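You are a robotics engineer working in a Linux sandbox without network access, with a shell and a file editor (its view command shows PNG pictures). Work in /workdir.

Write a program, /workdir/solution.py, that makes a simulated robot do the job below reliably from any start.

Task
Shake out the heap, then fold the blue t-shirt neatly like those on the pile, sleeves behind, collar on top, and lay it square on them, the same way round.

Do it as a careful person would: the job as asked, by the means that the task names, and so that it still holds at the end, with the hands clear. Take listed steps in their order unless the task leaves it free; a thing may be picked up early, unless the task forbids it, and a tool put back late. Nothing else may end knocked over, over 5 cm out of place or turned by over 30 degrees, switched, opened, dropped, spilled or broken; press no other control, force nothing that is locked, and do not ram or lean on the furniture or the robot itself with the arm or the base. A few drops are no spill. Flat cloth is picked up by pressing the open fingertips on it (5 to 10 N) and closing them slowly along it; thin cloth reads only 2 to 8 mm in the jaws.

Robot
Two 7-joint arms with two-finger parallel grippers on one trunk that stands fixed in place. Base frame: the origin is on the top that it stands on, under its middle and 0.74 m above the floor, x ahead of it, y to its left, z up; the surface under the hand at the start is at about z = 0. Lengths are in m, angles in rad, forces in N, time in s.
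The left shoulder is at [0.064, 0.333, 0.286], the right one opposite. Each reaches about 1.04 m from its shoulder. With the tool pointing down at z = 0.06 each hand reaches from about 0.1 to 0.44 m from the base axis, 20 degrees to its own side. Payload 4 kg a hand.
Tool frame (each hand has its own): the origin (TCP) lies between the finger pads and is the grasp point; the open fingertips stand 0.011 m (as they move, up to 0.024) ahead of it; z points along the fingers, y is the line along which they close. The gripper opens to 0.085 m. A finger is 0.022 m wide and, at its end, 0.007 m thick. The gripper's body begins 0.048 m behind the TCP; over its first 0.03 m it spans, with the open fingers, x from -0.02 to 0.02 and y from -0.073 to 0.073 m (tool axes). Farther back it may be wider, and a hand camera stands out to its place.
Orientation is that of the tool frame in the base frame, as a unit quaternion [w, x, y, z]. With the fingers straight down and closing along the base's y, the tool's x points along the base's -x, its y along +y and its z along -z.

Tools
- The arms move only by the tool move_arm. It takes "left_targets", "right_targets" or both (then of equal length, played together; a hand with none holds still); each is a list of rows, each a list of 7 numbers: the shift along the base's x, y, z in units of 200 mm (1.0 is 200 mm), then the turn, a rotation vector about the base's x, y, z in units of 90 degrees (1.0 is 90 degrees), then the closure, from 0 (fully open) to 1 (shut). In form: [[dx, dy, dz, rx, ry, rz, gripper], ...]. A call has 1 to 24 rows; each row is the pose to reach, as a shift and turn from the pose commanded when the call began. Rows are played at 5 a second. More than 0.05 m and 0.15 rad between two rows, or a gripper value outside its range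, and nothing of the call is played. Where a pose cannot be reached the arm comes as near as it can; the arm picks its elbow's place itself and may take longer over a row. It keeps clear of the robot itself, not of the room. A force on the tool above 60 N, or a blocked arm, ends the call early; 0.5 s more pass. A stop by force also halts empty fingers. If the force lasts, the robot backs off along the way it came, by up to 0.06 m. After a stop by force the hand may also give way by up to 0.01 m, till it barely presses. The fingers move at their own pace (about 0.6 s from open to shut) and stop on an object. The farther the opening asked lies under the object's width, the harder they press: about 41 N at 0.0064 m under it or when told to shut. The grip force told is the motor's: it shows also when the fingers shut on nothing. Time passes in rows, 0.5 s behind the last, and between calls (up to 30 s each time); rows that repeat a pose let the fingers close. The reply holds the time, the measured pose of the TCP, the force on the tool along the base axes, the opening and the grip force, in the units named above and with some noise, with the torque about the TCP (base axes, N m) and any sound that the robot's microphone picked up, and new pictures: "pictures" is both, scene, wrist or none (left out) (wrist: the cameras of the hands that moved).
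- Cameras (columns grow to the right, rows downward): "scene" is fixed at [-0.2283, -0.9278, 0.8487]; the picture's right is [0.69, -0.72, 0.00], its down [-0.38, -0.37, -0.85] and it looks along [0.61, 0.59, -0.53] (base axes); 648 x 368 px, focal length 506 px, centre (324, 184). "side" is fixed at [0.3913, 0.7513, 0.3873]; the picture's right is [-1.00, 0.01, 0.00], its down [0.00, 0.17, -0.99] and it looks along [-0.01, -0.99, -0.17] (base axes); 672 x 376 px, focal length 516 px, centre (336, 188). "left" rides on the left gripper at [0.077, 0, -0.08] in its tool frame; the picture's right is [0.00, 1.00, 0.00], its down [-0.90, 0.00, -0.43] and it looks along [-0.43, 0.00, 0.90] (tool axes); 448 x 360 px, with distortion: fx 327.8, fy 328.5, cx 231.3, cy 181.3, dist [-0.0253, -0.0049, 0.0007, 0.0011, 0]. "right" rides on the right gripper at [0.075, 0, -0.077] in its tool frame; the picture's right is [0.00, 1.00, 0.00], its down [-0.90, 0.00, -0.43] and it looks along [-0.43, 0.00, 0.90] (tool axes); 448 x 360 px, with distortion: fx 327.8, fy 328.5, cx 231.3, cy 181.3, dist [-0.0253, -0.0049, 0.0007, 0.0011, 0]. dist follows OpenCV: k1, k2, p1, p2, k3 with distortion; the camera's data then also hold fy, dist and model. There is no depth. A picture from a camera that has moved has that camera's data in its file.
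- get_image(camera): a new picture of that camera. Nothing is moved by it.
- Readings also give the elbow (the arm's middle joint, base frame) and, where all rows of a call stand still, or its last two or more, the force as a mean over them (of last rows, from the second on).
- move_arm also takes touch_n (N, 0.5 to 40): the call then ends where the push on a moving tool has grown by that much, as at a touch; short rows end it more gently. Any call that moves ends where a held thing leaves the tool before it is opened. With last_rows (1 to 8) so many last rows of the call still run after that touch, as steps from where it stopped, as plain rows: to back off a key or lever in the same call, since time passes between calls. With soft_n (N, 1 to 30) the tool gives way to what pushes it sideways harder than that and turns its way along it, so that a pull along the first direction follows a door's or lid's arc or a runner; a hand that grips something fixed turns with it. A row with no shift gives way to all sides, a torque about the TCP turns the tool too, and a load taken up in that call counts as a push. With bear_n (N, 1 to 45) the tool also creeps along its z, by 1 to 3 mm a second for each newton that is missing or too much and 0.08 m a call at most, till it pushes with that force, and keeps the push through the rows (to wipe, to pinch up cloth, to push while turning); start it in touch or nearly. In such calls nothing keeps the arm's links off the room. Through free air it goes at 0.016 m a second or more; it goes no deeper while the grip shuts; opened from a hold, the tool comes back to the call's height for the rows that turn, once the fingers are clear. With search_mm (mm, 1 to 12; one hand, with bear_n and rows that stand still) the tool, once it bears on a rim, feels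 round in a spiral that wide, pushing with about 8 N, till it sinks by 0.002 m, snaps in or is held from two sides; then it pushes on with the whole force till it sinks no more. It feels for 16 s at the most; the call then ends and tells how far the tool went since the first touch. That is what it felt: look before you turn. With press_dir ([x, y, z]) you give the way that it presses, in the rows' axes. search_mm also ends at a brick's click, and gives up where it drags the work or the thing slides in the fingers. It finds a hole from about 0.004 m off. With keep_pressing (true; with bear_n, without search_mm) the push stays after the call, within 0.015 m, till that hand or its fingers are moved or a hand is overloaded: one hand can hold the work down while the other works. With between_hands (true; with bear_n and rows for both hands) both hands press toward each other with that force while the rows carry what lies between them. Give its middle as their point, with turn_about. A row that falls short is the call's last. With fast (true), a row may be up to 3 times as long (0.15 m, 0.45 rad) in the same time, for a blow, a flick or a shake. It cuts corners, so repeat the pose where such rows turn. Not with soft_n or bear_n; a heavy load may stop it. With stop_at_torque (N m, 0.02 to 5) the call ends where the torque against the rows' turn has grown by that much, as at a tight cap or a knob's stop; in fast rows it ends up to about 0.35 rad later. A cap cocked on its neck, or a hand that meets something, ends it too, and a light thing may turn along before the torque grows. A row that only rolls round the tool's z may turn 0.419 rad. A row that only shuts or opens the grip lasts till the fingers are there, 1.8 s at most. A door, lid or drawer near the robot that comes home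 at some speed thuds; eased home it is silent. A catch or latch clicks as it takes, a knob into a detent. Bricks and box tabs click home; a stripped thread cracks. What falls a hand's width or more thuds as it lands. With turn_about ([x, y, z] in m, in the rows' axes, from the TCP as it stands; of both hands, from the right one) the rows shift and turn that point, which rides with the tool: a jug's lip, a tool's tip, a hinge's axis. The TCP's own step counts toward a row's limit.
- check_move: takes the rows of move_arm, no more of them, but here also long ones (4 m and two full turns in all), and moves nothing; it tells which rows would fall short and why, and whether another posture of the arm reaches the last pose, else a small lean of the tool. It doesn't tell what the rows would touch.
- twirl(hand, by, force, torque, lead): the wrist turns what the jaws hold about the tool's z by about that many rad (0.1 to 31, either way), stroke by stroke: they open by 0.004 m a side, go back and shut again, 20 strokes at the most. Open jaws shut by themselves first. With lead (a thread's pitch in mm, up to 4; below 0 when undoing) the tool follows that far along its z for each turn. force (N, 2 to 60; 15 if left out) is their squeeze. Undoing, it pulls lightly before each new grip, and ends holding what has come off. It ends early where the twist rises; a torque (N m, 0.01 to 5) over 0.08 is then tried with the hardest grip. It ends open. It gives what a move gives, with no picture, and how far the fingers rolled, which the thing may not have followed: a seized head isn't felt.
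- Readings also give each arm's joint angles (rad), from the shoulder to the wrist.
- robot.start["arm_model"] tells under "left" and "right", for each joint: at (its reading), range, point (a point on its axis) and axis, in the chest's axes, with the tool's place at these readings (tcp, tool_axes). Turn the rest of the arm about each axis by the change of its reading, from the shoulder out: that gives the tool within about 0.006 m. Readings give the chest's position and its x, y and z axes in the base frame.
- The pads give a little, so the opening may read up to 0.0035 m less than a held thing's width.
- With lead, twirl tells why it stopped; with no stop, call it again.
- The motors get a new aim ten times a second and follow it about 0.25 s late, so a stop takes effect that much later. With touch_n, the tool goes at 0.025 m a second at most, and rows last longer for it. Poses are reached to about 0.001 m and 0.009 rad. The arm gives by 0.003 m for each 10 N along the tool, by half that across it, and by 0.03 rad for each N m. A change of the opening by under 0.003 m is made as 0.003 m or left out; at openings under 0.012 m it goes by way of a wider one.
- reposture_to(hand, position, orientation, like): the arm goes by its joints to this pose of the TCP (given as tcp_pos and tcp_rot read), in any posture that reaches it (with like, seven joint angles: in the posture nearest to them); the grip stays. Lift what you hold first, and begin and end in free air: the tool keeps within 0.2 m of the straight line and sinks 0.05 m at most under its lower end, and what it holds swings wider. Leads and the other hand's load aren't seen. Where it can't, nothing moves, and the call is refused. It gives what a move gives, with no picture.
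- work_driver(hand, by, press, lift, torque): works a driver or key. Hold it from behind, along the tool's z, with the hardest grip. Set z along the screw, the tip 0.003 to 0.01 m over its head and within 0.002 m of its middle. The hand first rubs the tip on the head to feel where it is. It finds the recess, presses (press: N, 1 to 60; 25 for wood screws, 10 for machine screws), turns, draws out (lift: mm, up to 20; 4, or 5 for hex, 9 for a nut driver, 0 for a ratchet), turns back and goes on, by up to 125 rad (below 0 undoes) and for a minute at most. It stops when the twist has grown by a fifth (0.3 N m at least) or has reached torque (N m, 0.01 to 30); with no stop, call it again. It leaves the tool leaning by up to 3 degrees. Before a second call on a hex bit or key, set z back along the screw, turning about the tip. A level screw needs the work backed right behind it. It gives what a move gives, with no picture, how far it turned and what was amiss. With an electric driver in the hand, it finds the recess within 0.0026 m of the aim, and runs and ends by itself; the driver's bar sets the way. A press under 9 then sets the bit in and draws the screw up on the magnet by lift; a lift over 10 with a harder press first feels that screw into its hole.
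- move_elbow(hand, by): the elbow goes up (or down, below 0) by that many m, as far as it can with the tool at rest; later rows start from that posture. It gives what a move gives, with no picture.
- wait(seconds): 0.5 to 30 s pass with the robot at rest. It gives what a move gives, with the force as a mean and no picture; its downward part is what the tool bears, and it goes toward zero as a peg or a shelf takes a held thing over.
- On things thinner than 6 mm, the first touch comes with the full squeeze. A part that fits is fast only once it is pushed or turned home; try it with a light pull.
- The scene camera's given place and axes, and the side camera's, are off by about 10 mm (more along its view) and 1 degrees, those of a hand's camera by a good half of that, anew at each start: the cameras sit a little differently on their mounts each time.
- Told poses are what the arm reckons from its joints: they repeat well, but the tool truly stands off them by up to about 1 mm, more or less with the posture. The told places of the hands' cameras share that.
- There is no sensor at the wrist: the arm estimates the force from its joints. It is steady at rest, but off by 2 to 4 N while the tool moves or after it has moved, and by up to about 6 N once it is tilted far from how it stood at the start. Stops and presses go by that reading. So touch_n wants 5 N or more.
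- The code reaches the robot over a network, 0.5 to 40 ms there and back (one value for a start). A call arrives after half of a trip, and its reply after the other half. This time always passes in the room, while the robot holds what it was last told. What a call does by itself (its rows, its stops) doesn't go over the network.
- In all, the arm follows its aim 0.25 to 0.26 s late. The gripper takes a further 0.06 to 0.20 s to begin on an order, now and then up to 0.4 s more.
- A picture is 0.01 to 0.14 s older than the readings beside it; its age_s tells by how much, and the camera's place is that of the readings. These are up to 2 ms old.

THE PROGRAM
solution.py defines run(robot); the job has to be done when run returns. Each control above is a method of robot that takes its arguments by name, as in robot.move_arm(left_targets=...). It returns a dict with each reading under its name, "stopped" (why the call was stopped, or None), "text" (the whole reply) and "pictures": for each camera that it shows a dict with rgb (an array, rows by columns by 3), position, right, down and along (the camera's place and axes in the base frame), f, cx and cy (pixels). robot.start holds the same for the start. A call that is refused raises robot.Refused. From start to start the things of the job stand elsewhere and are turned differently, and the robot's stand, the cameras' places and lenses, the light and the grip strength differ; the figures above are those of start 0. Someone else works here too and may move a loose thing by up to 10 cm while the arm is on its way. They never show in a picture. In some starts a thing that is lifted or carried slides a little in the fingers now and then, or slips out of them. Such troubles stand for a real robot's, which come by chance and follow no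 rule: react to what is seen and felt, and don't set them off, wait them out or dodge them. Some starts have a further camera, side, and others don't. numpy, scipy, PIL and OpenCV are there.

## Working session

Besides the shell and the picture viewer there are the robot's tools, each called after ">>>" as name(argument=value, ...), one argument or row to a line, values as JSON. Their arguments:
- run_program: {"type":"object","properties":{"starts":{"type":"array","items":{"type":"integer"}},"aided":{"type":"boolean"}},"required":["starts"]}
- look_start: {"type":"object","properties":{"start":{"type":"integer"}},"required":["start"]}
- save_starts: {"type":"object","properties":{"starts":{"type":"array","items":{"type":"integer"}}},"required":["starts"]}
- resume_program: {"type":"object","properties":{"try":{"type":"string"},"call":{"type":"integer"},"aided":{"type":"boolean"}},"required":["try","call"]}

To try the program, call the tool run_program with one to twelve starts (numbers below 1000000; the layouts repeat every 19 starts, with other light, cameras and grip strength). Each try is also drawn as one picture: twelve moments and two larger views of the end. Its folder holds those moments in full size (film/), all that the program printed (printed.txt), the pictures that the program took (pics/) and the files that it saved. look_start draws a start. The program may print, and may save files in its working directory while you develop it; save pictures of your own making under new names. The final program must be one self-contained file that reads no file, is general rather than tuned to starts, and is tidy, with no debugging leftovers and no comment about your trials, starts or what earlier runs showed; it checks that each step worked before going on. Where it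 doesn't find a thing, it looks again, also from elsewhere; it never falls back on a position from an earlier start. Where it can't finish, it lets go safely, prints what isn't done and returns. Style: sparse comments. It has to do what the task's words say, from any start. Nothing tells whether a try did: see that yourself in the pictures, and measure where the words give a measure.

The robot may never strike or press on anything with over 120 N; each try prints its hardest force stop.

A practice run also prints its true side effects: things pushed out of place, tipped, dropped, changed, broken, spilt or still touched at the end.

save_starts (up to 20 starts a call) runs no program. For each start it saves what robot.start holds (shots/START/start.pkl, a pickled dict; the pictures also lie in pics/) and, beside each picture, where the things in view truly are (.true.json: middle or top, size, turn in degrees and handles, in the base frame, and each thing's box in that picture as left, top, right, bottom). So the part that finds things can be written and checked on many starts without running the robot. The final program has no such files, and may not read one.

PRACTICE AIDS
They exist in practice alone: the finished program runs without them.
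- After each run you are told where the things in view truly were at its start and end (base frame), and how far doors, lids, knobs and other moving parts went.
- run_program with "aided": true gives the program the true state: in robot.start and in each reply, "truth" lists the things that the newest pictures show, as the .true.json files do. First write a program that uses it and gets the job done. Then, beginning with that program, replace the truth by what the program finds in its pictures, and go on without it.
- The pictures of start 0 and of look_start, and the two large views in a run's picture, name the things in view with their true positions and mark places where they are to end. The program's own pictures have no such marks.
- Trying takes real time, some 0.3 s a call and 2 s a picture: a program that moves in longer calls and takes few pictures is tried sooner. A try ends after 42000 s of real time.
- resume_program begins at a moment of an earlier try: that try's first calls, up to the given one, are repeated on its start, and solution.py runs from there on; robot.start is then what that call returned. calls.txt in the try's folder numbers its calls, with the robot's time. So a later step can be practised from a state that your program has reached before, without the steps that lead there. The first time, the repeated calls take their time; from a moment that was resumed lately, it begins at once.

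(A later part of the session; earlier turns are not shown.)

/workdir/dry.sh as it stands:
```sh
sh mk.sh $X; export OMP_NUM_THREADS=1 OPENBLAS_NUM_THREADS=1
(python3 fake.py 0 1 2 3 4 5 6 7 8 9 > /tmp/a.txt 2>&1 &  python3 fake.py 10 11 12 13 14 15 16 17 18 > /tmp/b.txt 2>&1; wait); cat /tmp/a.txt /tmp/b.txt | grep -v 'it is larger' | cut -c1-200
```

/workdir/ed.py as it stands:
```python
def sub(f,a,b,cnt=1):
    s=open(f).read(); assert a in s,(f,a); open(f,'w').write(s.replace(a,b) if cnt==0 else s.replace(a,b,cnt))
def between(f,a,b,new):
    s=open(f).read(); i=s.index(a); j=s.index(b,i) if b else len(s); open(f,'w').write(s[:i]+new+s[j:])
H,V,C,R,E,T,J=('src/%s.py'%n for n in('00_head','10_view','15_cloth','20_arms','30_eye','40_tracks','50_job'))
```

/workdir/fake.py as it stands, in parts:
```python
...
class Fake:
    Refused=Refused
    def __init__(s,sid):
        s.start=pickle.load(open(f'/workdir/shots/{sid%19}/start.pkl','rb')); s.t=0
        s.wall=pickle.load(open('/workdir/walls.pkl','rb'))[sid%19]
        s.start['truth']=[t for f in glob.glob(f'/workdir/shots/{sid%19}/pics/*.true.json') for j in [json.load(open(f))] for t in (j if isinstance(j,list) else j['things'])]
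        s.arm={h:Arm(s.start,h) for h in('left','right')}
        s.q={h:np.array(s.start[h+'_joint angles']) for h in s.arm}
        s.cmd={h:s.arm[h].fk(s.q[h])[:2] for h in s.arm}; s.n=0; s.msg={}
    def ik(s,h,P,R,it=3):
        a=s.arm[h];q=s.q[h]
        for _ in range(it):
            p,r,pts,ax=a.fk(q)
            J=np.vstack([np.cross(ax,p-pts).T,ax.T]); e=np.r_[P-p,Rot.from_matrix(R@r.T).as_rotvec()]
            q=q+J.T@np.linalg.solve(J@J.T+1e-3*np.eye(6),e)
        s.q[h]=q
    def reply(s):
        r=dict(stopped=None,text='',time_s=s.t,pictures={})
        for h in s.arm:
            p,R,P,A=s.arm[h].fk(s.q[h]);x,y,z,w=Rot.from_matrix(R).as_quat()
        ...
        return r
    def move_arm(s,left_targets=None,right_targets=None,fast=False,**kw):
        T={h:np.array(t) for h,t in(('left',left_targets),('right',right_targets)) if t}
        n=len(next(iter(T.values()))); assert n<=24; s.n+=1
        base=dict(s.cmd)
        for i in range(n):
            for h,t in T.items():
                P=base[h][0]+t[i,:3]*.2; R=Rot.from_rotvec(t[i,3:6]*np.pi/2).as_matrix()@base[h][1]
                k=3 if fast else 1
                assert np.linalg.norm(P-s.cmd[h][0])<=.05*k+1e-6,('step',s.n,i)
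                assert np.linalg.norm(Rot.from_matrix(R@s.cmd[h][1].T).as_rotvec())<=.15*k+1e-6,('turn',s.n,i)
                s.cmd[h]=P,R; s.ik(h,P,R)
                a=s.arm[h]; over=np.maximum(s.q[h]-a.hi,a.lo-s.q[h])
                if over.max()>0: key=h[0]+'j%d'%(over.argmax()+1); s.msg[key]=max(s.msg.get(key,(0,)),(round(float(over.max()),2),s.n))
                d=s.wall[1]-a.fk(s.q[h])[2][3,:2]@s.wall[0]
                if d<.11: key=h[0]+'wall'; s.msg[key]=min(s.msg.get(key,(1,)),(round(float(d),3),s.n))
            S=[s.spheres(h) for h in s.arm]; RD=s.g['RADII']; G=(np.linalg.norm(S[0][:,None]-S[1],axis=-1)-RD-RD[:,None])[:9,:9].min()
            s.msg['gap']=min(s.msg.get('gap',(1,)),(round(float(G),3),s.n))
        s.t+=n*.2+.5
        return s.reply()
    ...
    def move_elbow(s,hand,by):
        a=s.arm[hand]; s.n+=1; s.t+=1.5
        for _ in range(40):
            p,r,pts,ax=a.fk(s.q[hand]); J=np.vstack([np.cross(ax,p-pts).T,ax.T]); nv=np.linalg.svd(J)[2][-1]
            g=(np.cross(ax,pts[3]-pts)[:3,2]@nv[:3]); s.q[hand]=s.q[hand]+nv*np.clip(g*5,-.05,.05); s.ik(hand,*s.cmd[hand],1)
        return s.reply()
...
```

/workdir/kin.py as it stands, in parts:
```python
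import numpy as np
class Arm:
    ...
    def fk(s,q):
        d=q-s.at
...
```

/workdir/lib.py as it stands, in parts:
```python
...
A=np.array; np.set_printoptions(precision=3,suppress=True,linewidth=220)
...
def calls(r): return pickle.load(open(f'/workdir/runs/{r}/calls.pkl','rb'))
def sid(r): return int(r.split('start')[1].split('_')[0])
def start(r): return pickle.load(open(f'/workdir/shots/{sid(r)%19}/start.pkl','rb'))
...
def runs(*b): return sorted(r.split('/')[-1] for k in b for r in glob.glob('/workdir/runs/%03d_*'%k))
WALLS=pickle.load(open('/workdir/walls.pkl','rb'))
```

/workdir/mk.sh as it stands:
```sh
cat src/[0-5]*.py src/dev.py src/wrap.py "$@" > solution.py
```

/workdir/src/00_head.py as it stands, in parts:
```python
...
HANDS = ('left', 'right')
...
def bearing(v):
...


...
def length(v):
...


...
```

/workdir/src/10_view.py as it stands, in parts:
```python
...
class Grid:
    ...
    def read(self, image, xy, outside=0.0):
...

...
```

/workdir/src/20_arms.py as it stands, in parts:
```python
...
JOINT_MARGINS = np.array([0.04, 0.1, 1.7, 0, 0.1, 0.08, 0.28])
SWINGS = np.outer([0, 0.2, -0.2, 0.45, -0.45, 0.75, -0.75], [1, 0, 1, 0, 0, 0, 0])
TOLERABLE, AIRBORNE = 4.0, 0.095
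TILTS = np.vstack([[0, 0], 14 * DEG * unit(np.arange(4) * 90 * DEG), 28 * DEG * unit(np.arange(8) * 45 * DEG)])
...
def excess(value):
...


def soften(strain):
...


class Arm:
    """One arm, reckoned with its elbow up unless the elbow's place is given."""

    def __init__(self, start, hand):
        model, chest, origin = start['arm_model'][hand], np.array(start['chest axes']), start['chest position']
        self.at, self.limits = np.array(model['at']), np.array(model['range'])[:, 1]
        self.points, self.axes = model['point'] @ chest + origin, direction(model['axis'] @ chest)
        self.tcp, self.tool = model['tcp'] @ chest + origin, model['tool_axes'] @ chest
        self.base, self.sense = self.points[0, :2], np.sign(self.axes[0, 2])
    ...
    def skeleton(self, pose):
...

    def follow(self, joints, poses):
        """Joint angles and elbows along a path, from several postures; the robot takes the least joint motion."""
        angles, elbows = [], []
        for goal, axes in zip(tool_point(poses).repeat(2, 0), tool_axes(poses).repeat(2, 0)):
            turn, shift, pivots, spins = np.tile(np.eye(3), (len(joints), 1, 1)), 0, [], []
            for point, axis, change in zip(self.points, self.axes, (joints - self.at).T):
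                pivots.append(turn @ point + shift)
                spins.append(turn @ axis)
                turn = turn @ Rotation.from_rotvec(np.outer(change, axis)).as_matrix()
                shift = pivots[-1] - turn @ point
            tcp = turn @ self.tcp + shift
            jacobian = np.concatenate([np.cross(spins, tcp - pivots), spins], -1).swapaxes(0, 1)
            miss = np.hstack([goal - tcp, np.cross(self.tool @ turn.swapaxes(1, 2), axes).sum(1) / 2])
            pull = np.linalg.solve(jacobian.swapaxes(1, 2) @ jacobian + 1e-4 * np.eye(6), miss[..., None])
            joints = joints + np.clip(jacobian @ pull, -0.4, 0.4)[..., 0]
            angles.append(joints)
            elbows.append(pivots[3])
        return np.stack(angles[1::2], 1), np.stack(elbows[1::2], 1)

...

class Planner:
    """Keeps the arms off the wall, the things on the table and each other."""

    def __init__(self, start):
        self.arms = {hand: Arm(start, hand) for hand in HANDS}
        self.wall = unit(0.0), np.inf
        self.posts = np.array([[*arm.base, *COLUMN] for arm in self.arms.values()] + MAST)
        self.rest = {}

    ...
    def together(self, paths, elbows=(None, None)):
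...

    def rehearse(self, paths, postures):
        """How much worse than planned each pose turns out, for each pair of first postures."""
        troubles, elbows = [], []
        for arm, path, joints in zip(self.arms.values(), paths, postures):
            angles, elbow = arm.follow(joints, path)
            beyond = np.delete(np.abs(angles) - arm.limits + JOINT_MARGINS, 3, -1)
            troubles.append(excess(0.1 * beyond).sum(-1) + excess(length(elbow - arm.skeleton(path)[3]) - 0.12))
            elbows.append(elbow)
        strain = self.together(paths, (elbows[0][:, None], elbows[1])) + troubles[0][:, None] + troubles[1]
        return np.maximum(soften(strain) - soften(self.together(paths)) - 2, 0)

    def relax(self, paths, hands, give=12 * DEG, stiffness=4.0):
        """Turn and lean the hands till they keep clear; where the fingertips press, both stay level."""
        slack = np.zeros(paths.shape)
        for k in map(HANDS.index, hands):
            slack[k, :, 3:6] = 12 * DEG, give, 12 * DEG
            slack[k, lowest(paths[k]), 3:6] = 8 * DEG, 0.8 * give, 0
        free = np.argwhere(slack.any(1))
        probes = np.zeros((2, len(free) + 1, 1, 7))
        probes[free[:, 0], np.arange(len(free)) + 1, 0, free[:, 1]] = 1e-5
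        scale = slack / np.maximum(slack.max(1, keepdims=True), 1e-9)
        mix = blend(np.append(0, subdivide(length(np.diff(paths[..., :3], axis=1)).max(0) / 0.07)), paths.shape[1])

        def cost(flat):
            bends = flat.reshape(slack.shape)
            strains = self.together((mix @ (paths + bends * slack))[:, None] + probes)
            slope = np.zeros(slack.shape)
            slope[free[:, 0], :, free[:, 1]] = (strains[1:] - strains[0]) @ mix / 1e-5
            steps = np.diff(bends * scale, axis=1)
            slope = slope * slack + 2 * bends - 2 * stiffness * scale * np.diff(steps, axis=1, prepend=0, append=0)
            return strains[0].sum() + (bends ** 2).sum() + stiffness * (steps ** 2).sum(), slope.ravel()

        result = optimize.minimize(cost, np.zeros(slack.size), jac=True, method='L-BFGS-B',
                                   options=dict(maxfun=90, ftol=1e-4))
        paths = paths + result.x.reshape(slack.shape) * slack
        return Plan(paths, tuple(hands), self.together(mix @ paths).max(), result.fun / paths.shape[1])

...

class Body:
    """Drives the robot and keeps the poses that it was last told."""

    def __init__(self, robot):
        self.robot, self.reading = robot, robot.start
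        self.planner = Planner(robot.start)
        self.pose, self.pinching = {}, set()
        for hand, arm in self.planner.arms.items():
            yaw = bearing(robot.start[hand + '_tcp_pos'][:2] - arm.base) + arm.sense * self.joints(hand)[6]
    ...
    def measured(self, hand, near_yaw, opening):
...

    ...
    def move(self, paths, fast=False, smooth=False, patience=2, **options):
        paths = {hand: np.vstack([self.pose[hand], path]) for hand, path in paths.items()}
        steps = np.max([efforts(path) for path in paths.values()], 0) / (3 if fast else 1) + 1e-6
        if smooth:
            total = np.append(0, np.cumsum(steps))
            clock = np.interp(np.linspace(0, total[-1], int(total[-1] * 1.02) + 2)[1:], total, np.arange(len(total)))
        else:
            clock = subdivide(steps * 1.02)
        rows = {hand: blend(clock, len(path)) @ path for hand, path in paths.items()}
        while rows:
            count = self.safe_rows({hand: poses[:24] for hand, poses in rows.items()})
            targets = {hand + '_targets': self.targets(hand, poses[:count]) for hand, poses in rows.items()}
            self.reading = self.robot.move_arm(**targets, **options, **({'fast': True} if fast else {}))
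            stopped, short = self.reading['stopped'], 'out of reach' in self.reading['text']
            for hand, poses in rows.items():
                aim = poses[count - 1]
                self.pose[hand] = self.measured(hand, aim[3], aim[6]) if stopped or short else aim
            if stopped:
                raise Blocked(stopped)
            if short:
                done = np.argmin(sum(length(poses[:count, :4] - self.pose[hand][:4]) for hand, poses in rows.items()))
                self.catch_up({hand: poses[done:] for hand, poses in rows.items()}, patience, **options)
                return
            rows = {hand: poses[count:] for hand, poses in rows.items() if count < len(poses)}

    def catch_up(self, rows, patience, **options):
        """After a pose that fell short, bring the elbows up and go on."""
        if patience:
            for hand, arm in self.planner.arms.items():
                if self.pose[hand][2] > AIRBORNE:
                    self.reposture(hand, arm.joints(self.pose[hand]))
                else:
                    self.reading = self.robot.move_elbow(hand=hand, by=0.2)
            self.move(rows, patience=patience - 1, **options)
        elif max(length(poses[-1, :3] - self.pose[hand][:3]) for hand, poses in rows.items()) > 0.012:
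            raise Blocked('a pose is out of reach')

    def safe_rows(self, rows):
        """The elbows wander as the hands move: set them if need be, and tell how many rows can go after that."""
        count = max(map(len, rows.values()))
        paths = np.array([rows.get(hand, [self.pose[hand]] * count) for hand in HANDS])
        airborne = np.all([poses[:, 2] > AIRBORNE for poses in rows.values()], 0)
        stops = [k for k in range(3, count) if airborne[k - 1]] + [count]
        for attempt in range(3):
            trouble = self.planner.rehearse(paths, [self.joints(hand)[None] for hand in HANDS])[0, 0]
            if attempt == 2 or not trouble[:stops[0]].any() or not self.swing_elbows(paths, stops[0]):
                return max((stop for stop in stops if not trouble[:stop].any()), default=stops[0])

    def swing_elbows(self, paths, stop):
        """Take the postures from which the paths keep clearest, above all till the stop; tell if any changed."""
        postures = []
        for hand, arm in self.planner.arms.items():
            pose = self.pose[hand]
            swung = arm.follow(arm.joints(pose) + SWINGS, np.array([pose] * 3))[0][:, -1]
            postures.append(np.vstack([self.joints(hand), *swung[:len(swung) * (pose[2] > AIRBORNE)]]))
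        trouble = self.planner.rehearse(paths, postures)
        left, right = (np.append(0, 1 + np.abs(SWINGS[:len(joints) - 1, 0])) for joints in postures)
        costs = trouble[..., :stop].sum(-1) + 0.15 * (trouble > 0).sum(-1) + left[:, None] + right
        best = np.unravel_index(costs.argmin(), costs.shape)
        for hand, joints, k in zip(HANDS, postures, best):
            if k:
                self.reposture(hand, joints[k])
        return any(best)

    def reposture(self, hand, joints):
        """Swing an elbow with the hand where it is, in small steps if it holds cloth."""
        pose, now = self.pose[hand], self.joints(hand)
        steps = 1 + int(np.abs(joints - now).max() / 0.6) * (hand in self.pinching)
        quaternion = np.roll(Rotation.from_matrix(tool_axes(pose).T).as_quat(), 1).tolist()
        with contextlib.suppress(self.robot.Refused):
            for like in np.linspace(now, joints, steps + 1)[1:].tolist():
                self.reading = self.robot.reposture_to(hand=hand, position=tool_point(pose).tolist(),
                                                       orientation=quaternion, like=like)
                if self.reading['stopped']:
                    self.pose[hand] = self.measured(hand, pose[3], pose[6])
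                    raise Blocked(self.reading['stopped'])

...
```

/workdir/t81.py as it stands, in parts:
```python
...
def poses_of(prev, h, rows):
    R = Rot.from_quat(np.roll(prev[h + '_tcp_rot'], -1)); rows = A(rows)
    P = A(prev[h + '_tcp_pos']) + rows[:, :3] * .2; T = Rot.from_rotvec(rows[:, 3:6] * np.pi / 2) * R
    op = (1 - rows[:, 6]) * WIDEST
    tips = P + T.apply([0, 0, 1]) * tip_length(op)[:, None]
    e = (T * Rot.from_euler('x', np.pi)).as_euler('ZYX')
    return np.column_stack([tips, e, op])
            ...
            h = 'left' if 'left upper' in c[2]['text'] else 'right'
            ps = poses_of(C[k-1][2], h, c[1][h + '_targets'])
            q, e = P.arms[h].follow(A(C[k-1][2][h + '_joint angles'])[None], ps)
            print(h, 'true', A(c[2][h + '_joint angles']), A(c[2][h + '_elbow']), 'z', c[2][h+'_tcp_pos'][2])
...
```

```bash
cd /workdir; cp -r src src_25; python3 - <<'EOF'
from ed import *
sub(R,"""    def follow(self, joints, poses):
        \"\"\"Joint angles and elbows along a path, from several postures; the robot takes the least joint motion.\"\"\"
        angles, elbows = [], []
""","""    def follow(self, joints, poses, ease=1.0):
        \"\"\"Joint angles and elbows along a path, from several postures, with the least motion of the joints.\"\"\"
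        angles, elbows, ease = [], [], np.array([1, 1, 1, 1, ease, 1, ease])
""")
sub(R,"spins], -1).swapaxes(0, 1)\n","spins], -1).swapaxes(0, 1) * ease[:, None]\n")
sub(R,"np.clip(jacobian @ pull, -0.4, 0.4)[..., 0]","np.clip((jacobian @ pull)[..., 0] * ease, -0.4, 0.4)")
between(R,"    def rehearse(","    def relax(",'''    def rehearse(self, paths, postures):
        """How much worse than planned each pose may turn out, for each pair of first postures.

        The robot may swing an elbow far aside rather than roll the wrist quickly, so both are tried.
        """
        strains = []
        for ease in (1.0, 0.6):
            troubles, elbows = [], []
            for arm, path, joints in zip(self.arms.values(), paths, postures):
                angles, elbow = arm.follow(joints, path, ease)
                beyond = np.delete(np.abs(angles) - arm.limits + JOINT_MARGINS, 3, -1)
                aside = length(elbow - arm.skeleton(path)[3])
                troubles.append((excess(0.1 * beyond).sum(-1) + excess(aside - 0.12)) * (ease == 1))
                elbows.append(elbow)
            strains.append(self.together(paths, (elbows[0][:, None], elbows[1])) + troubles[0][:, None] + troubles[1])
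        return np.maximum(soften(np.maximum(*strains)) - soften(self.together(paths)) - 2, 0)

''')
EOF
cat > t90.py <<'EOF'
from t81 import *
import sys
exec(open('src_25/20_arms.py').read().replace('class Planner', 'class Old').replace('class Arm', 'class OldArm').replace('Arm(start', 'OldArm(start').replace('class Body', 'class OldBody'))
for r in runs(24, 25):
    C = calls(r); L = sid(r) % 19; P, O = Planner(start(r)), Old(start(r)); P.wall = O.wall = WALLS[L]; out = []
    for k in range(1, len(C)):
        c = C[k]
        if c[0] != 'move_arm': continue
        n = len(c[1].get('left_targets') or c[1]['right_targets']); paths = []
        for h in HANDS:
            ps = poses_of(C[k-1][2], h, c[1].get(h + '_targets') or [[0] * 6 + [.5]] * n); ps[:, 3] = np.unwrap(ps[:, 3])
            a = P.arms[h]; yaw = bearing(A(C[k-1][2][h + '_tcp_pos'][:2]) - a.base) + a.sense * C[k-1][2][h + '_joint angles'][6]
            ps[:, 3] += 2 * np.pi * np.round((yaw - ps[0, 3]) / 2 / np.pi); paths.append(ps)
        q = [A(C[k-1][2][h + '_joint angles'])[None] for h in HANDS]
        new, old = (p.rehearse(A(paths), q)[0, 0] for p in (P, O))
        if new.max() > 0: out.append('%d:%s%.0f/%.0f%s' % (k, 'L' if min(p[:, 2].min() for p in paths) < AIRBORNE else 'a', new.max(), old.max(), '!!' if c[2]['stopped'] and 'blocked' in c[2]['stopped'] else ''))
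    print(r, L, len(C), ' '.join(out), flush=True)
EOF
time python3 t90.py
```

```text
024_start703 0 66 50:a19/0
024_start704 1 65 3:a44/0 12:L42/0 23:a3/0 26:L3/3 27:a1/0 28:a0/0 61:a18/0
024_start705 2 59 57:a3/0
024_start706 3 69 14:L11/0 53:a21/0
024_start707 4 70 2:a0/0 67:a6/0
024_start708 5 63 3:a49/0 29:a0/0 61:a0/0
024_start709 6 113 7:a1/1 23:L1/1 25:L0/0 38:L116/0 39:L43/43 46:L7/0 53:L1/0 54:L49/48 55:L9/9 56:L24/19 82:a1/1
024_start710 7 72 5:a0/0 33:a18/0 55:a9/0 58:L75/0 59:L3/3 60:L2/0 64:a1/1
024_start711 8 67 5:a38/0 27:L7/0 32:L19/6 34:a0/0 39:L2/0
024_start712 9 65 
024_start728 6 308 2:a0/0 22:L1/1 24:L1/1 37:L112/0 38:L52/52 50:L1/0 66:a25/0 129:L6/0 138:L123/0 154:a11/11 177:L117/0 178:L30/30 183:a48/0 197:L117/0 204:a45/0 212:a1/0 215:L50/48 216:L8/8 217:L13/9 223:a4/0 224:L4/0 225:L2/2 226:L2/0 237:L123/0 250:a6/0 254:L50/48 255:L5/5 258:L2/0 284:a37/0
024_start747 6 369 1:a0/0 27:L2/2 39:L95/0 40:L22/22 49:L1/0 52:L31/0 56:a3/0 81:a7/0 89:a4/4 126:a6/6 131:L7/7 155:L107/0 156:L43/43 160:a12/0 166:L20/20 167:L2/2 176:L94/0 181:a3/0 192:a3/0 194:L0/0 195:L41/40 196:L6/6 232:L97/0 257:a1/1 260:L36/0!! 261:L15/15 262:L1/0 263:a0/0 269:a0/0 272:L32/0!! 273:L17/17 274:L1/0 284:a2/0 287:L37/0!! 288:L15/15 289:L1/0 299:a2/0 302:L23/2 303:L12/12 304:L59/8 307:a9/0 315:L85/24 316:L21/21 317:L53/53 318:a40/40 319:a6/6 339:L38/38 342:L132/132 345:L132/132 346:L31/31 364:L94/0
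025_start766 6 115 16:a1/1 38:L39/0 39:L58/58 40:L19/19 55:L32/0 57:L21/0 58:L22/0 76:L0/0 88:a57/0
025_start785 6 115 1:a1/1 19:a0/0 27:a2/2 44:L63/0 45:L27/27 61:L0/0 62:L1/0 77:a1/1
025_start804 6 107 3:a0/0 13:a2/0 41:L54/5 42:L13/13 49:L5/0 68:a8/0 83:a11/0 101:a2/2
025_start823 6 155 5:a2/2 22:a1/1 37:L1/1 49:L119/0 50:L59/59 51:L13/13 115:a2/2 119:a26/0 126:a2/0 130:L1/0
025_start842 6 152 39:L70/0!! 40:L18/18 41:L4/3 42:a3/0 56:L54/0 74:L1/0 75:L3/3 76:L2/2 79:a20/0 98:a1/1 118:L94/3 120:L25/9 123:a2/0 131:L103/34 132:L31/31 133:L75/75 134:a41/41 140:a26/0 147:a0/0
025_start861 6 117 18:a1/1 24:L40/0!! 25:L11/11!! 26:L7/0!! 27:L7/7 47:L107/0 48:L38/38 55:L4/0 63:L1/0 64:L46/45 65:L7/7 66:L16/12
025_start880 6 103 3:a2/2 5:a36/0 36:L126/16!! 37:L44/44 38:a32/32 51:L41/33
025_start899 6 110 3:a0/0 4:a1/1 23:a0/0 41:L115/0 42:L49/49 54:a0/0 57:L46/44 58:L8/8 61:L19/0 65:a0/0 91:a66/0
025_start918 6 120 34:L1/1 47:L80/0 48:L38/38 63:L7/7 64:L4/4 65:L2/1 67:L4/0 70:a1/0 72:a10/0
025_start937 6 128 26:a1/1 44:L92/0 45:L26/26 61:L14/14 62:L2/2 67:a2/0 79:a15/0 94:a0/0
025_start956 6 118 25:a0/0 30:L2/2 34:a0/0 41:L28/0 43:L4/4 44:a9/9 55:L1/0 56:L62/56 57:L1/1 58:L2/0
025_start975 6 138 1:a0/0 33:L58/1 34:L2/2 35:L35/35 36:a24/24 49:L0/0 59:L0/0 69:L110/1 78:L3/0 81:L3/2 83:L1/0 85:L0/0 86:a0/0 120:a1/1 123:a1/1
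real	0m40.929s
user	0m41.070s
sys	0m0.048s
```

```bash
cd /workdir; python3 - <<'EOF'
from ed import *
between(R,"        for attempt in range(3):\n            trouble = self.planner.rehearse","    def reposture(",'''        for attempt in range(3):
            trouble = self.planner.rehearse(paths, [self.joints(hand)[None] for hand in HANDS])[0, 0]
            if attempt == 2 or not trouble[:stops[0]].any() or not self.swing_elbows(paths, stops[0]):
                break
        shortest = np.clip(np.argmax(np.append(trouble, np.inf) > GRAVE), 1, stops[0])
        return max((stop for stop in stops if not trouble[:stop].any()), default=shortest)

    def swing_elbows(self, paths, stop):
        """Take the postures from which the paths keep clearest, above all till the stop; tell if any changed."""
        postures, prices = [], []
        for hand, arm in self.planner.arms.items():
            pose = self.pose[hand]
            swings = SWINGS if pose[2] > AIRBORNE else SWINGS[:1]
            swung = arm.follow(arm.joints(pose) + swings, np.array([pose] * 3))[0][:, -1]
            postures.append(np.vstack([self.joints(hand), swung]))
            prices.append(np.append(0, (1 if pose[2] > AIRBORNE else GRAVE) + np.abs(swings[:, 0])))
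        trouble = self.planner.rehearse(paths, postures)
        costs = trouble[..., :stop].sum(-1) + 0.15 * (trouble > 0).sum(-1) + np.add.outer(*prices)
        best = np.unravel_index(costs.argmin(), costs.shape)
        for hand, joints, k in zip(HANDS, postures, best):
            if k:
                self.reposture(hand, joints[k])
        return any(best)

''')
sub(R,'''        """Swing an elbow with the hand where it is, in small steps if it holds cloth."""
        pose, now = self.pose[hand], self.joints(hand)
''','''        """Swing an elbow with the hand where it is, in small steps if it holds cloth; near the table, just up."""
        pose, now = self.pose[hand], self.joints(hand)
        if pose[2] <= AIRBORNE:
            self.reading = self.robot.move_elbow(hand=hand, by=0.2)
            return
''')
sub(R,'''                if self.pose[hand][2] > AIRBORNE:
                    self.reposture(hand, arm.joints(self.pose[hand]))
                else:
                    self.reading = self.robot.move_elbow(hand=hand, by=0.2)
''','''                self.reposture(hand, arm.joints(self.pose[hand]))
''')
sub(R,"TOLERABLE, AIRBORNE = 4.0, 0.095","TOLERABLE, GRAVE, AIRBORNE = 4.0, 8.0, 0.095")
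sub('fake.py',"""        for _ in range(it):
            p,r,pts,ax=a.fk(q)
            J=np.vstack([np.cross(ax,p-pts).T,ax.T]); e=np.r_[P-p,Rot.from_matrix(R@r.T).as_rotvec()]
            q=q+J.T@np.linalg.solve(J@J.T+1e-3*np.eye(6),e)
""","""        w=np.array([1,1.4,1,1.5,s.W,1.4,s.W]); q0=q
        for k in range(it+2):
            p,r,pts,ax=a.fk(q)
            J=np.vstack([np.cross(ax,p-pts).T,ax.T])*w; e=np.r_[P-p,Rot.from_matrix(R@r.T).as_rotvec()]
            want=(q0-q)/w*.7*(k<it and it==3)
            q=q+np.clip(w*(want+J.T@np.linalg.solve(J@J.T+1e-4*np.eye(6),e-J@want)),-.4,.4)
""")
sub('fake.py',"    Refused=Refused\n","    Refused=Refused; W=float(os.environ.get('W',.85))\n")
sub('fake.py',"a=s.arm[hand]; s.n+=1; s.t+=1.5","a=s.arm[hand]; s.n+=1; s.t+=1.5; s.msg['up']=s.msg.get('up',0)+1")
EOF
grep -h "move_elbo" runs/02*/log.txt | cut -c1-300 | head -20; grep -h -B1 "move_elbo" runs/025_start842/log.txt | cut -c1-260 | head -20
cat > t91.py <<'EOF'
from t81 import *
from fake import Fake
cases = [('025_start842', 39), ('025_start861', 24), ('025_start880', 36), ('024_start747', 260), ('024_start747', 272), ('025_start823', 49), ('025_start766', 38), ('024_start704', 12), ('024_start710', 58)]
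for r, k in cases:
  for W in (.9, .8, .7):
    C = calls(r); L = sid(r) % 19; f = Fake(L); f.W = W; f.g = globals()
    for h in HANDS: f.q[h] = A(C[k-1][2][h + '_joint angles']); f.cmd[h] = f.arm[h].fk(f.q[h])[:2]
    b = Body(f); b.planner.wall = WALLS[L]; b.reading = f.reply(); paths = {}
    for h in HANDS:
        a = b.planner.arms[h]; yaw = bearing(A(C[k-1][2][h + '_tcp_pos'][:2]) - a.base) + a.sense * C[k-1][2][h + '_joint angles'][6]
        b.pose[h] = b.measured(h, yaw, 0.04)
        ps = poses_of(b.reading, h, C[k][1][h + '_targets']); ps[:, 3] = np.unwrap(ps[:, 3]); ps[:, 3] += 2 * np.pi * np.round((b.pose[h][3] - ps[0, 3]) / 2 / np.pi); paths[h] = ps
    b.move(paths); print(r, k, W, f.n, f.msg, [np.round(f.q[h], 1) for h in HANDS])
EOF
python3 t91.py
```

```text
#109 t=197.0 move_elbo r0 1.3s/4 | r [ 0.392 -0.113  0.086] F[ 2  0 -1] w0.0399 q[ 0.2  0.8 -0.3  1.6 -0.   1.1 -0.2]  right hand out of reach, approached as far as the arm can: row 1
#112 t=199.7 move_elbo r0 1.2s/4 | r [ 0.392 -0.113  0.086] F[ 1 -1  0] w0.0399 q[ 0.3  0.8 -0.2  1.6 -0.1  1.1 -0.1]  right hand out of reach, approached as far as the arm can: row 1
#288 t=641.0 move_elbo r0 0.8s/11 | l [0.29  0.212 0.04 ] F[ 3  0 -1] w0.0400 q[ 0.5  0.5 -0.   2.5  0.1  0.2  2.1]  left hand out of reach, approached as far as the arm can: row 1
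#289 t=642.0 move_elbo r0 1.0s/15 | r [0.03  0.066 0.06 ] F[-1  0  0] w0.0412 q[ 1.3  1.  -0.2  1.4 -0.1  1.4 -0.4]  right hand out of reach, approached as far as the arm can: row 1
#291 t=643.5 move_elbo r0 0.8s/7 | l [0.29  0.212 0.04 ] F[ 3  0 -1] w0.0400 q[ 0.5  0.5 -0.   2.5  0.1  0.2  2.1]  left hand out of reach, approached as far as the arm can: row 1
#292 t=644.8 move_elbo r0 1.3s/14 | r [0.03  0.066 0.061] F[-2  0  0] w0.0412 q[ 1.5  1.   0.   1.4 -0.3  1.4 -0.3]  right hand out of reach, approached as far as the arm can: row 1
#312 t=692.1 move_elbo r0 0.8s/12 | l [0.289 0.211 0.049] F[ 1 -1 -1] w0.0064 q[ 0.5  0.5  0.   2.5 -0.   0.2  2.2]  left hand out of reach, approached as far as the arm can: row 1
#313 t=693.0 move_elbo r0 0.9s/13 | r [0.032 0.069 0.038] F[ 0  0 -3] w0.0032 q[ 1.5  1.   0.1  1.5 -0.3  1.3 -0.3]  right hand out of reach, approached as far as the arm can: row 1
#315 t=694.5 move_elbo r0 0.8s/15 | l [0.29  0.211 0.048] F[ 0  0 -1] w0.0064 q[ 0.5  0.5  0.   2.5 -0.   0.2  2.2]  left hand out of reach, approached as far as the arm can: row 1
#316 t=695.3 move_elbo r0 0.8s/12 | r [0.032 0.069 0.039] F[ 0  0 -4] w0.0032 q[ 1.5  1.   0.1  1.5 -0.3  1.3 -0.3]  right hand out of reach, approached as far as the arm can: row 1
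#321 t=697.6 move_elbo r0 0.8s/14 | l [0.29  0.211 0.05 ] F[ 2 -1 -1] w0.0064 q[ 0.5  0.4  0.1  2.5 -0.   0.2  2.1]  left hand out of reach, approached as far as the arm can: row 1
#322 t=698.4 move_elbo r0 0.8s/15 | r [0.032 0.069 0.039] F[ 0  0 -4] w0.0032 q[ 1.5  1.   0.1  1.5 -0.3  1.3 -0.3]  right hand out of reach, approached as far as the arm can: row 1
#324 t=699.9 move_elbo r0 0.8s/17 | l [0.29  0.211 0.05 ] F[ 2 -1 -1] w0.0064 q[ 0.5  0.4  0.1  2.5 -0.   0.2  2.1]  left hand out of reach, approached as far as the arm can: row 1
#325 t=700.7 move_elbo r0 0.8s/19 | r [0.032 0.069 0.039] F[ 0  0 -4] w0.0032 q[ 1.5  1.   0.1  1.5 -0.3  1.3 -0.3]  right hand out of reach, approached as far as the arm can: row 1
#432 t=1097.1 move_elbo r0 0.8s/13 | l [0.363 0.077 0.075] F[0 2 2] w0.0032 q[ 1.8  0.9  0.8  2.3  1.4  0.2 -3.1]  left hand out of reach, approached as far as the arm can: row 1 hardest press of base, trunk or arm so far: 41 N stops so far: 3
#433 t=1099.3 move_elbo r0 2.2s/34 | r [ 0.152 -0.066  0.074] F[-2  0  0] w0.0035 q[ 1.   0.4  0.   2.5 -0.8  0.3  0.2]  right hand out of reach, approached as far as the arm can: row 1 hardest press of base, trunk or arm so far: 41 N stops so far: 3
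#435 t=1100.8 move_elbo r0 0.8s/13 | l [0.363 0.077 0.075] F[0 2 2] w0.0032 q[ 1.8  0.9  0.8  2.3  1.4  0.2 -3.1]  left hand out of reach, approached as far as the arm can: row 1 hardest press of base, trunk or arm so far: 41 N stops so far: 3
#436 t=1101.6 move_elbo r0 0.8s/13 | r [ 0.153 -0.067  0.074] F[-2  0  0] w0.0035 q[ 1.   0.4  0.   2.5 -0.8  0.3  0.2]  right hand out of reach, approached as far as the arm can: row 1 hardest press of base, trunk or arm so far: 41 N stops so far: 3
#189 t=430.2 move_elbo r0 0.8s/2 | l [ 0.011 -0.08   0.107] F[ 0  1 -2] w0.0381 q[ 1.4  0.7 -0.2  1.6 -0.   1.1 -0.5]  left hand out of reach, approached as far as the arm can: row 1
#192 t=432.5 move_elbo r0 0.8s/2 | l [ 0.011 -0.081  0.107] F[ 0  1 -1] w0.0381 q[ 1.4  0.7 -0.2  1.6 -0.   1.1 -0.5]  left hand out of reach, approached as far as the arm can: row 1
025_start842 39 0.9 4 {'rep': 2, 'gap': (-0.014, 4)} [array([ 1.7,  0.8,  0.3,  1.8, -0.1,  0.8, -2.4]), array([ 1.3,  0.8,  0.4,  2.2, -1.9,  0.7,  2.5])]
025_start842 39 0.8 4 {'rep': 2, 'gap': (-0.013, 4)} [array([ 1.7,  0.8,  0.3,  1.8, -0.1,  0.8, -2.4]), array([ 1.3,  0.8,  0.4,  2.2, -1.9,  0.7,  2.5])]
025_start842 39 0.7 4 {'rep': 2, 'gap': (-0.011, 4)} [array([ 1.7,  0.8,  0.3,  1.8, -0.1,  0.8, -2.4]), array([ 1.3,  0.8,  0.4,  2.2, -1.9,  0.7,  2.5])]
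025_start861 24 0.9 2 {'rep': 1, 'gap': (0.0, 2)} [array([ 1.2,  0.9,  0.2,  1.8, -1.8,  0.6,  2.3]), array([ 1.1,  0.6, -0. ,  2.5,  0.1,  0.1, -2.7])]
025_start861 24 0.8 2 {'rep': 1, 'gap': (0.006, 2)} [array([ 1.1,  0.9,  0.2,  1.8, -1.8,  0.5,  2.3]), array([ 1.1,  0.6, -0. ,  2.5,  0.1,  0.1, -2.7])]
025_start861 24 0.7 2 {'rep': 1, 'gap': (0.008, 2)} [array([ 1.1,  0.9,  0. ,  1.8, -1.7,  0.5,  2.4]), array([ 1.1,  0.6, -0. ,  2.5,  0.1,  0.1, -2.7])]
025_start880 36 0.9 3 {'rep': 2, 'gap': (0.106, 3), 'rwall': (0.11, 3)} [array([ 1. ,  0.8,  0.1,  2.5,  1.7,  0.5, -1. ]), array([ 0.7,  0.7, -0.4,  2.5,  1.8,  0.8, -1.2])]
025_start880 36 0.8 3 {'rep': 2, 'gap': (0.083, 3)} [array([ 1.2,  0.8,  0.3,  2.5,  1.7,  0.4, -1. ]), array([ 0.7,  0.7, -0.3,  2.5,  1.8,  0.8, -1.2])]
025_start880 36 0.7 3 {'rep': 2, 'gap': (0.063, 3)} [array([ 1.6,  1. ,  1. ,  2.5,  1.1, -0.1, -0.3]), array([ 0.8,  0.7, -0.3,  2.5,  1.8,  0.7, -1.2])]
024_start747 260 0.9 3 {'rep': 1, 'gap': (0.011, 2)} [array([ 0.7,  0.7, -0. ,  2.2, -1.5,  0.5,  2.7]), array([ 1.5,  0.8,  0.3,  1.6, -0.3,  0.7, -2.4])]
024_start747 260 0.8 3 {'rep': 1, 'gap': (0.012, 2), 'lwall': (0.093, 3)} [array([ 0.6,  0.7, -0.2,  2.2, -1.4,  0.4,  2.7]), array([ 1.4,  0.8,  0.3,  1.6, -0.3,  0.7, -2.4])]
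024_start747 260 0.7 4 {'rep': 1, 'gap': (0.013, 2), 'lwall': (0.088, 2), 'up': 1} [array([ 0.7,  0.7, -0. ,  2.2, -1.5,  0.5,  2.7]), array([ 1.4,  0.8,  0.3,  1.6, -0.3,  0.7, -2.4])]
024_start747 272 0.9 3 {'rep': 1, 'gap': (0.013, 2)} [array([ 0.7,  0.7,  0. ,  2.2, -1.4,  0.5,  2.7]), array([ 1.5,  0.9,  0.3,  1.6, -0.4,  0.7, -2.3])]
024_start747 272 0.8 3 {'rep': 1, 'gap': (0.014, 2), 'lwall': (0.098, 3)} [array([ 0.6,  0.7, -0.1,  2.2, -1.4,  0.4,  2.7]), array([ 1.5,  0.9,  0.3,  1.6, -0.4,  0.7, -2.3])]
024_start747 272 0.7 4 {'rep': 1, 'gap': (0.015, 2), 'lwall': (0.096, 2), 'up': 1} [array([ 0.7,  0.7, -0. ,  2.2, -1.4,  0.5,  2.7]), array([ 1.5,  0.8,  0.3,  1.6, -0.4,  0.7, -2.4])]
025_start823 49 0.9 2 {'rep': 1, 'gap': (0.139, 2), 'lwall': (0.099, 2)} [array([ 0.6,  0.8, -0.4,  2.5,  1.7,  0.9, -1. ]), array([ 0.8,  0.7, -0.1,  2.5,  1.8,  0.6, -1. ])]
025_start823 49 0.8 2 {'rep': 1, 'gap': (0.126, 2), 'lwall': (0.109, 2)} [array([ 0.7,  0.8, -0.4,  2.5,  1.7,  0.8, -1. ]), array([ 1.1,  0.7,  0.2,  2.5,  1.9,  0.4, -1.1])]
025_start823 49 0.7 2 {'rep': 1, 'gap': (0.087, 2)} [array([ 0.7,  0.7, -0.3,  2.5,  1.7,  0.8, -1. ]), array([ 1.5,  0.9,  0.9,  2.5,  1. , -0.2, -0.2])]
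025_start766 38 0.9 3 {'rep': 2, 'gap': (0.115, 3), 'rwall': (0.085, 3)} [array([ 0.7,  0.7, -0.4,  2.5,  1.7,  0.8, -1.2]), array([ 0.6,  0.8, -0.4,  2.5,  1.6,  1. , -1. ])]
025_start766 38 0.8 3 {'rep': 2, 'gap': (0.115, 3), 'rwall': (0.096, 3)} [array([ 0.8,  0.7, -0.3,  2.5,  1.7,  0.8, -1.2]), array([ 0.7,  0.8, -0.4,  2.5,  1.6,  0.9, -1. ])]
025_start766 38 0.7 3 {'rep': 2, 'gap': (0.115, 3)} [array([ 0.8,  0.7, -0.2,  2.5,  1.8,  0.7, -1.2]), array([ 0.7,  0.8, -0.3,  2.5,  1.6,  0.8, -1. ])]
024_start704 12 0.9 3 {'gap': (0.14, 1), 'lwall': (0.101, 1), 'up': 1} [array([ 1. , -0. , -0.4,  1.4,  0.1,  1.6, -0.6]), array([ 0.6, -0.2, -0.1,  1.5, -0. ,  1.7,  1.6])]
024_start704 12 0.8 3 {'gap': (0.141, 1), 'lwall': (0.092, 1), 'up': 1} [array([ 1. , -0. , -0.5,  1.4,  0.1,  1.6, -0.6]), array([ 0.6, -0.2, -0.1,  1.5, -0. ,  1.7,  1.6])]
024_start704 12 0.7 3 {'gap': (0.141, 1), 'lwall': (0.081, 1), 'up': 1} [array([ 0.9, -0. , -0.6,  1.4,  0.1,  1.6, -0.6]), array([ 0.5, -0.2, -0.1,  1.5, -0. ,  1.7,  1.6])]
024_start710 58 0.9 2 {'rep': 1, 'gap': (0.12, 2)} [array([ 0.8,  0.8,  0.3,  2.2, -1.7,  0.7,  2.7]), array([ 0.8,  0.7,  0.6,  2.5, -1.6,  0.6, -0.4])]
024_start710 58 0.8 2 {'rep': 1, 'gap': (0.135, 2)} [array([ 0.8,  0.8,  0.3,  2.2, -1.7,  0.7,  2.7]), array([ 0.8,  0.6,  0.5,  2.5, -1.7,  0.5, -0.4])]
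024_start710 58 0.7 2 {'rep': 1, 'gap': (0.146, 2)} [array([ 0.8,  0.8,  0.2,  2.2, -1.7,  0.6,  2.7]), array([ 0.7,  0.6,  0.4,  2.5, -1.7,  0.5, -0.4])]
```

```bash
cd /workdir; time sh dry.sh; rm -rf /tmp/dryA; cp -r /tmp/dry /tmp/dryA
```

```text
Stopped: the loose shirt is not to be seen.
Not done: the shirt is not neatly folded and stacked.
0 0 sim 207 s cpu 19 {'gap': (0.068, 88), 'rep': 7} ['0.0', '0.5', '0.0', '0.0', '0.2', '0.0', '0.0']
Stopped: the loose shirt is not to be seen.
Not done: the shirt is not neatly folded and stacked.
1 1 sim 190 s cpu 14 {'rep': 8, 'gap': (0.013, 83)} ['0.2', '2.4', '0.0', '0.0', '0.0', '0.0', '0.0']
Stopped: the loose shirt is not to be seen.
Not done: the shirt is not neatly folded and stacked.
2 2 sim 192 s cpu 14 {'rep': 4, 'gap': (0.03, 124), 'lwall': (0.104, 92)} ['0.4', '0.5', '0.0', '0.0', '0.1', '0.0', '0.0']
Stopped: the loose shirt is not to be seen.
Not done: the shirt is not neatly folded and stacked.
3 3 sim 192 s cpu 17 {'rep': 4, 'gap': (0.016, 60)} ['0.0', '0.0', '0.0', '0.1', '0.2', '0.0', '0.0']
Stopped: the loose shirt is not to be seen.
Not done: the shirt is not neatly folded and stacked.
4 4 sim 210 s cpu 18 {'rep': 4, 'gap': (0.021, 92), 'lwall': (0.109, 34)} ['0.0', '0.3', '0.0', '0.0', '0.1', '0.0', '0.0']
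Stopped: the loose shirt is not to be seen.
Not done: the shirt is not neatly folded and stacked.
5 5 sim 180 s cpu 13 {'rep': 6, 'gap': (0.02, 41), 'lwall': (0.105, 41)} ['0.4', '0.4', '0.0', '0.0', '0.0', '0.2', '0.2']
Stopped: the loose shirt is not to be seen.
Not done: the shirt is not neatly folded and stacked.
6 6 sim 312 s cpu 22 {'rep': 31, 'gap': (0.009, 75), 'up': 2} ['2.5', '3.5', '0.0', '0.0', '0.0', '0.1', '0.0']
Stopped: the loose shirt is not to be seen.
Not done: the shirt is not neatly folded and stacked.
7 7 sim 207 s cpu 17 {'rep': 10, 'gap': (0.013, 86), 'lwall': (0.097, 90), 'up': 3, 'lj7': (0.09, 89)} ['0.0', '0.1', '0.0', '0.8', '0.9', '0.0', '0.0']
Stopped: the loose shirt is not to be seen.
Not done: the shirt is not neatly folded and stacked.
8 8 sim 179 s cpu 16 {'gap': (0.015, 50), 'rep': 2, 'lwall': (0.107, 28)} ['0.0', '0.1', '0.0', '0.0', '0.1', '0.0', '0.0']
Stopped: the loose shirt is not to be seen.
Not done: the shirt is not neatly folded and stacked.
9 9 sim 184 s cpu 15 {'gap': (0.04, 122), 'lwall': (0.109, 24)} ['0.0', '0.3', '0.0', '0.0', '0.1', '0.0', '0.0']
Stopped: the loose shirt is not to be seen.
Not done: the shirt is not neatly folded and stacked.
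10 10 sim 194 s cpu 15 {'rep': 5, 'gap': (0.022, 89)} ['0.3', '0.5', '0.0', '0.0', '0.1', '0.0', '0.0']
Stopped: the loose shirt is not to be seen.
Not done: the shirt is not neatly folded and stacked.
11 11 sim 189 s cpu 14 {'gap': (0.024, 21), 'rep': 6, 'lwall': (0.109, 21)} ['0.0', '0.5', '0.0', '0.0', '0.1', '0.0', '0.0']
Stopped: the loose shirt is not to be seen.
Not done: the shirt is not neatly folded and stacked.
12 12 sim 209 s cpu 17 {'rep': 8, 'gap': (0.013, 52), 'lwall': (0.107, 53)} ['0.1', '0.2', '0.0', '0.0', '0.0', '0.0', '1.6']
Stopped: the loose shirt is not to be seen.
Not done: the shirt is not neatly folded and stacked.
13 13 sim 199 s cpu 16 {'gap': (0.024, 79), 'lwall': (0.104, 41), 'rep': 5} ['0.0', '0.1', '0.0', '0.0', '0.0', '0.0', '0.6']
Stopped: the loose shirt is not to be seen.
Not done: the shirt is not neatly folded and stacked.
14 14 sim 190 s cpu 15 {'gap': (0.036, 82), 'rep': 3, 'lwall': (0.11, 4)} ['0.0', '0.4', '0.0', '0.0', '0.1', '0.0', '0.0']
Stopped: the loose shirt is not to be seen.
Not done: the shirt is not neatly folded and stacked.
15 15 sim 209 s cpu 20 {'gap': (0.061, 137), 'rep': 6} ['0.1', '0.1', '0.0', '0.1', '0.4', '0.0', '0.0']
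Stopped: the loose shirt is not to be seen.
Not done: the shirt is not neatly folded and stacked.
16 16 sim 192 s cpu 16 {'rep': 4, 'gap': (0.019, 85), 'lwall': (0.108, 20)} ['0.0', '0.5', '0.0', '0.0', '0.1', '0.0', '0.0']
Stopped: the loose shirt is not to be seen.
Not done: the shirt is not neatly folded and stacked.
17 17 sim 207 s cpu 15 {'rep': 8, 'gap': (0.016, 41)} ['0.1', '0.5', '0.0', '0.0', '0.2', '0.0', '0.0']
Stopped: the loose shirt is not to be seen.
Not done: the shirt is not neatly folded and stacked.
18 18 sim 219 s cpu 20 {'gap': (0.02, 53), 'rep': 10} ['0.0', '0.3', '0.0', '0.0', '0.1', '0.0', '0.0']
real	2m45.063s
user	5m3.940s
sys	0m5.521s
```

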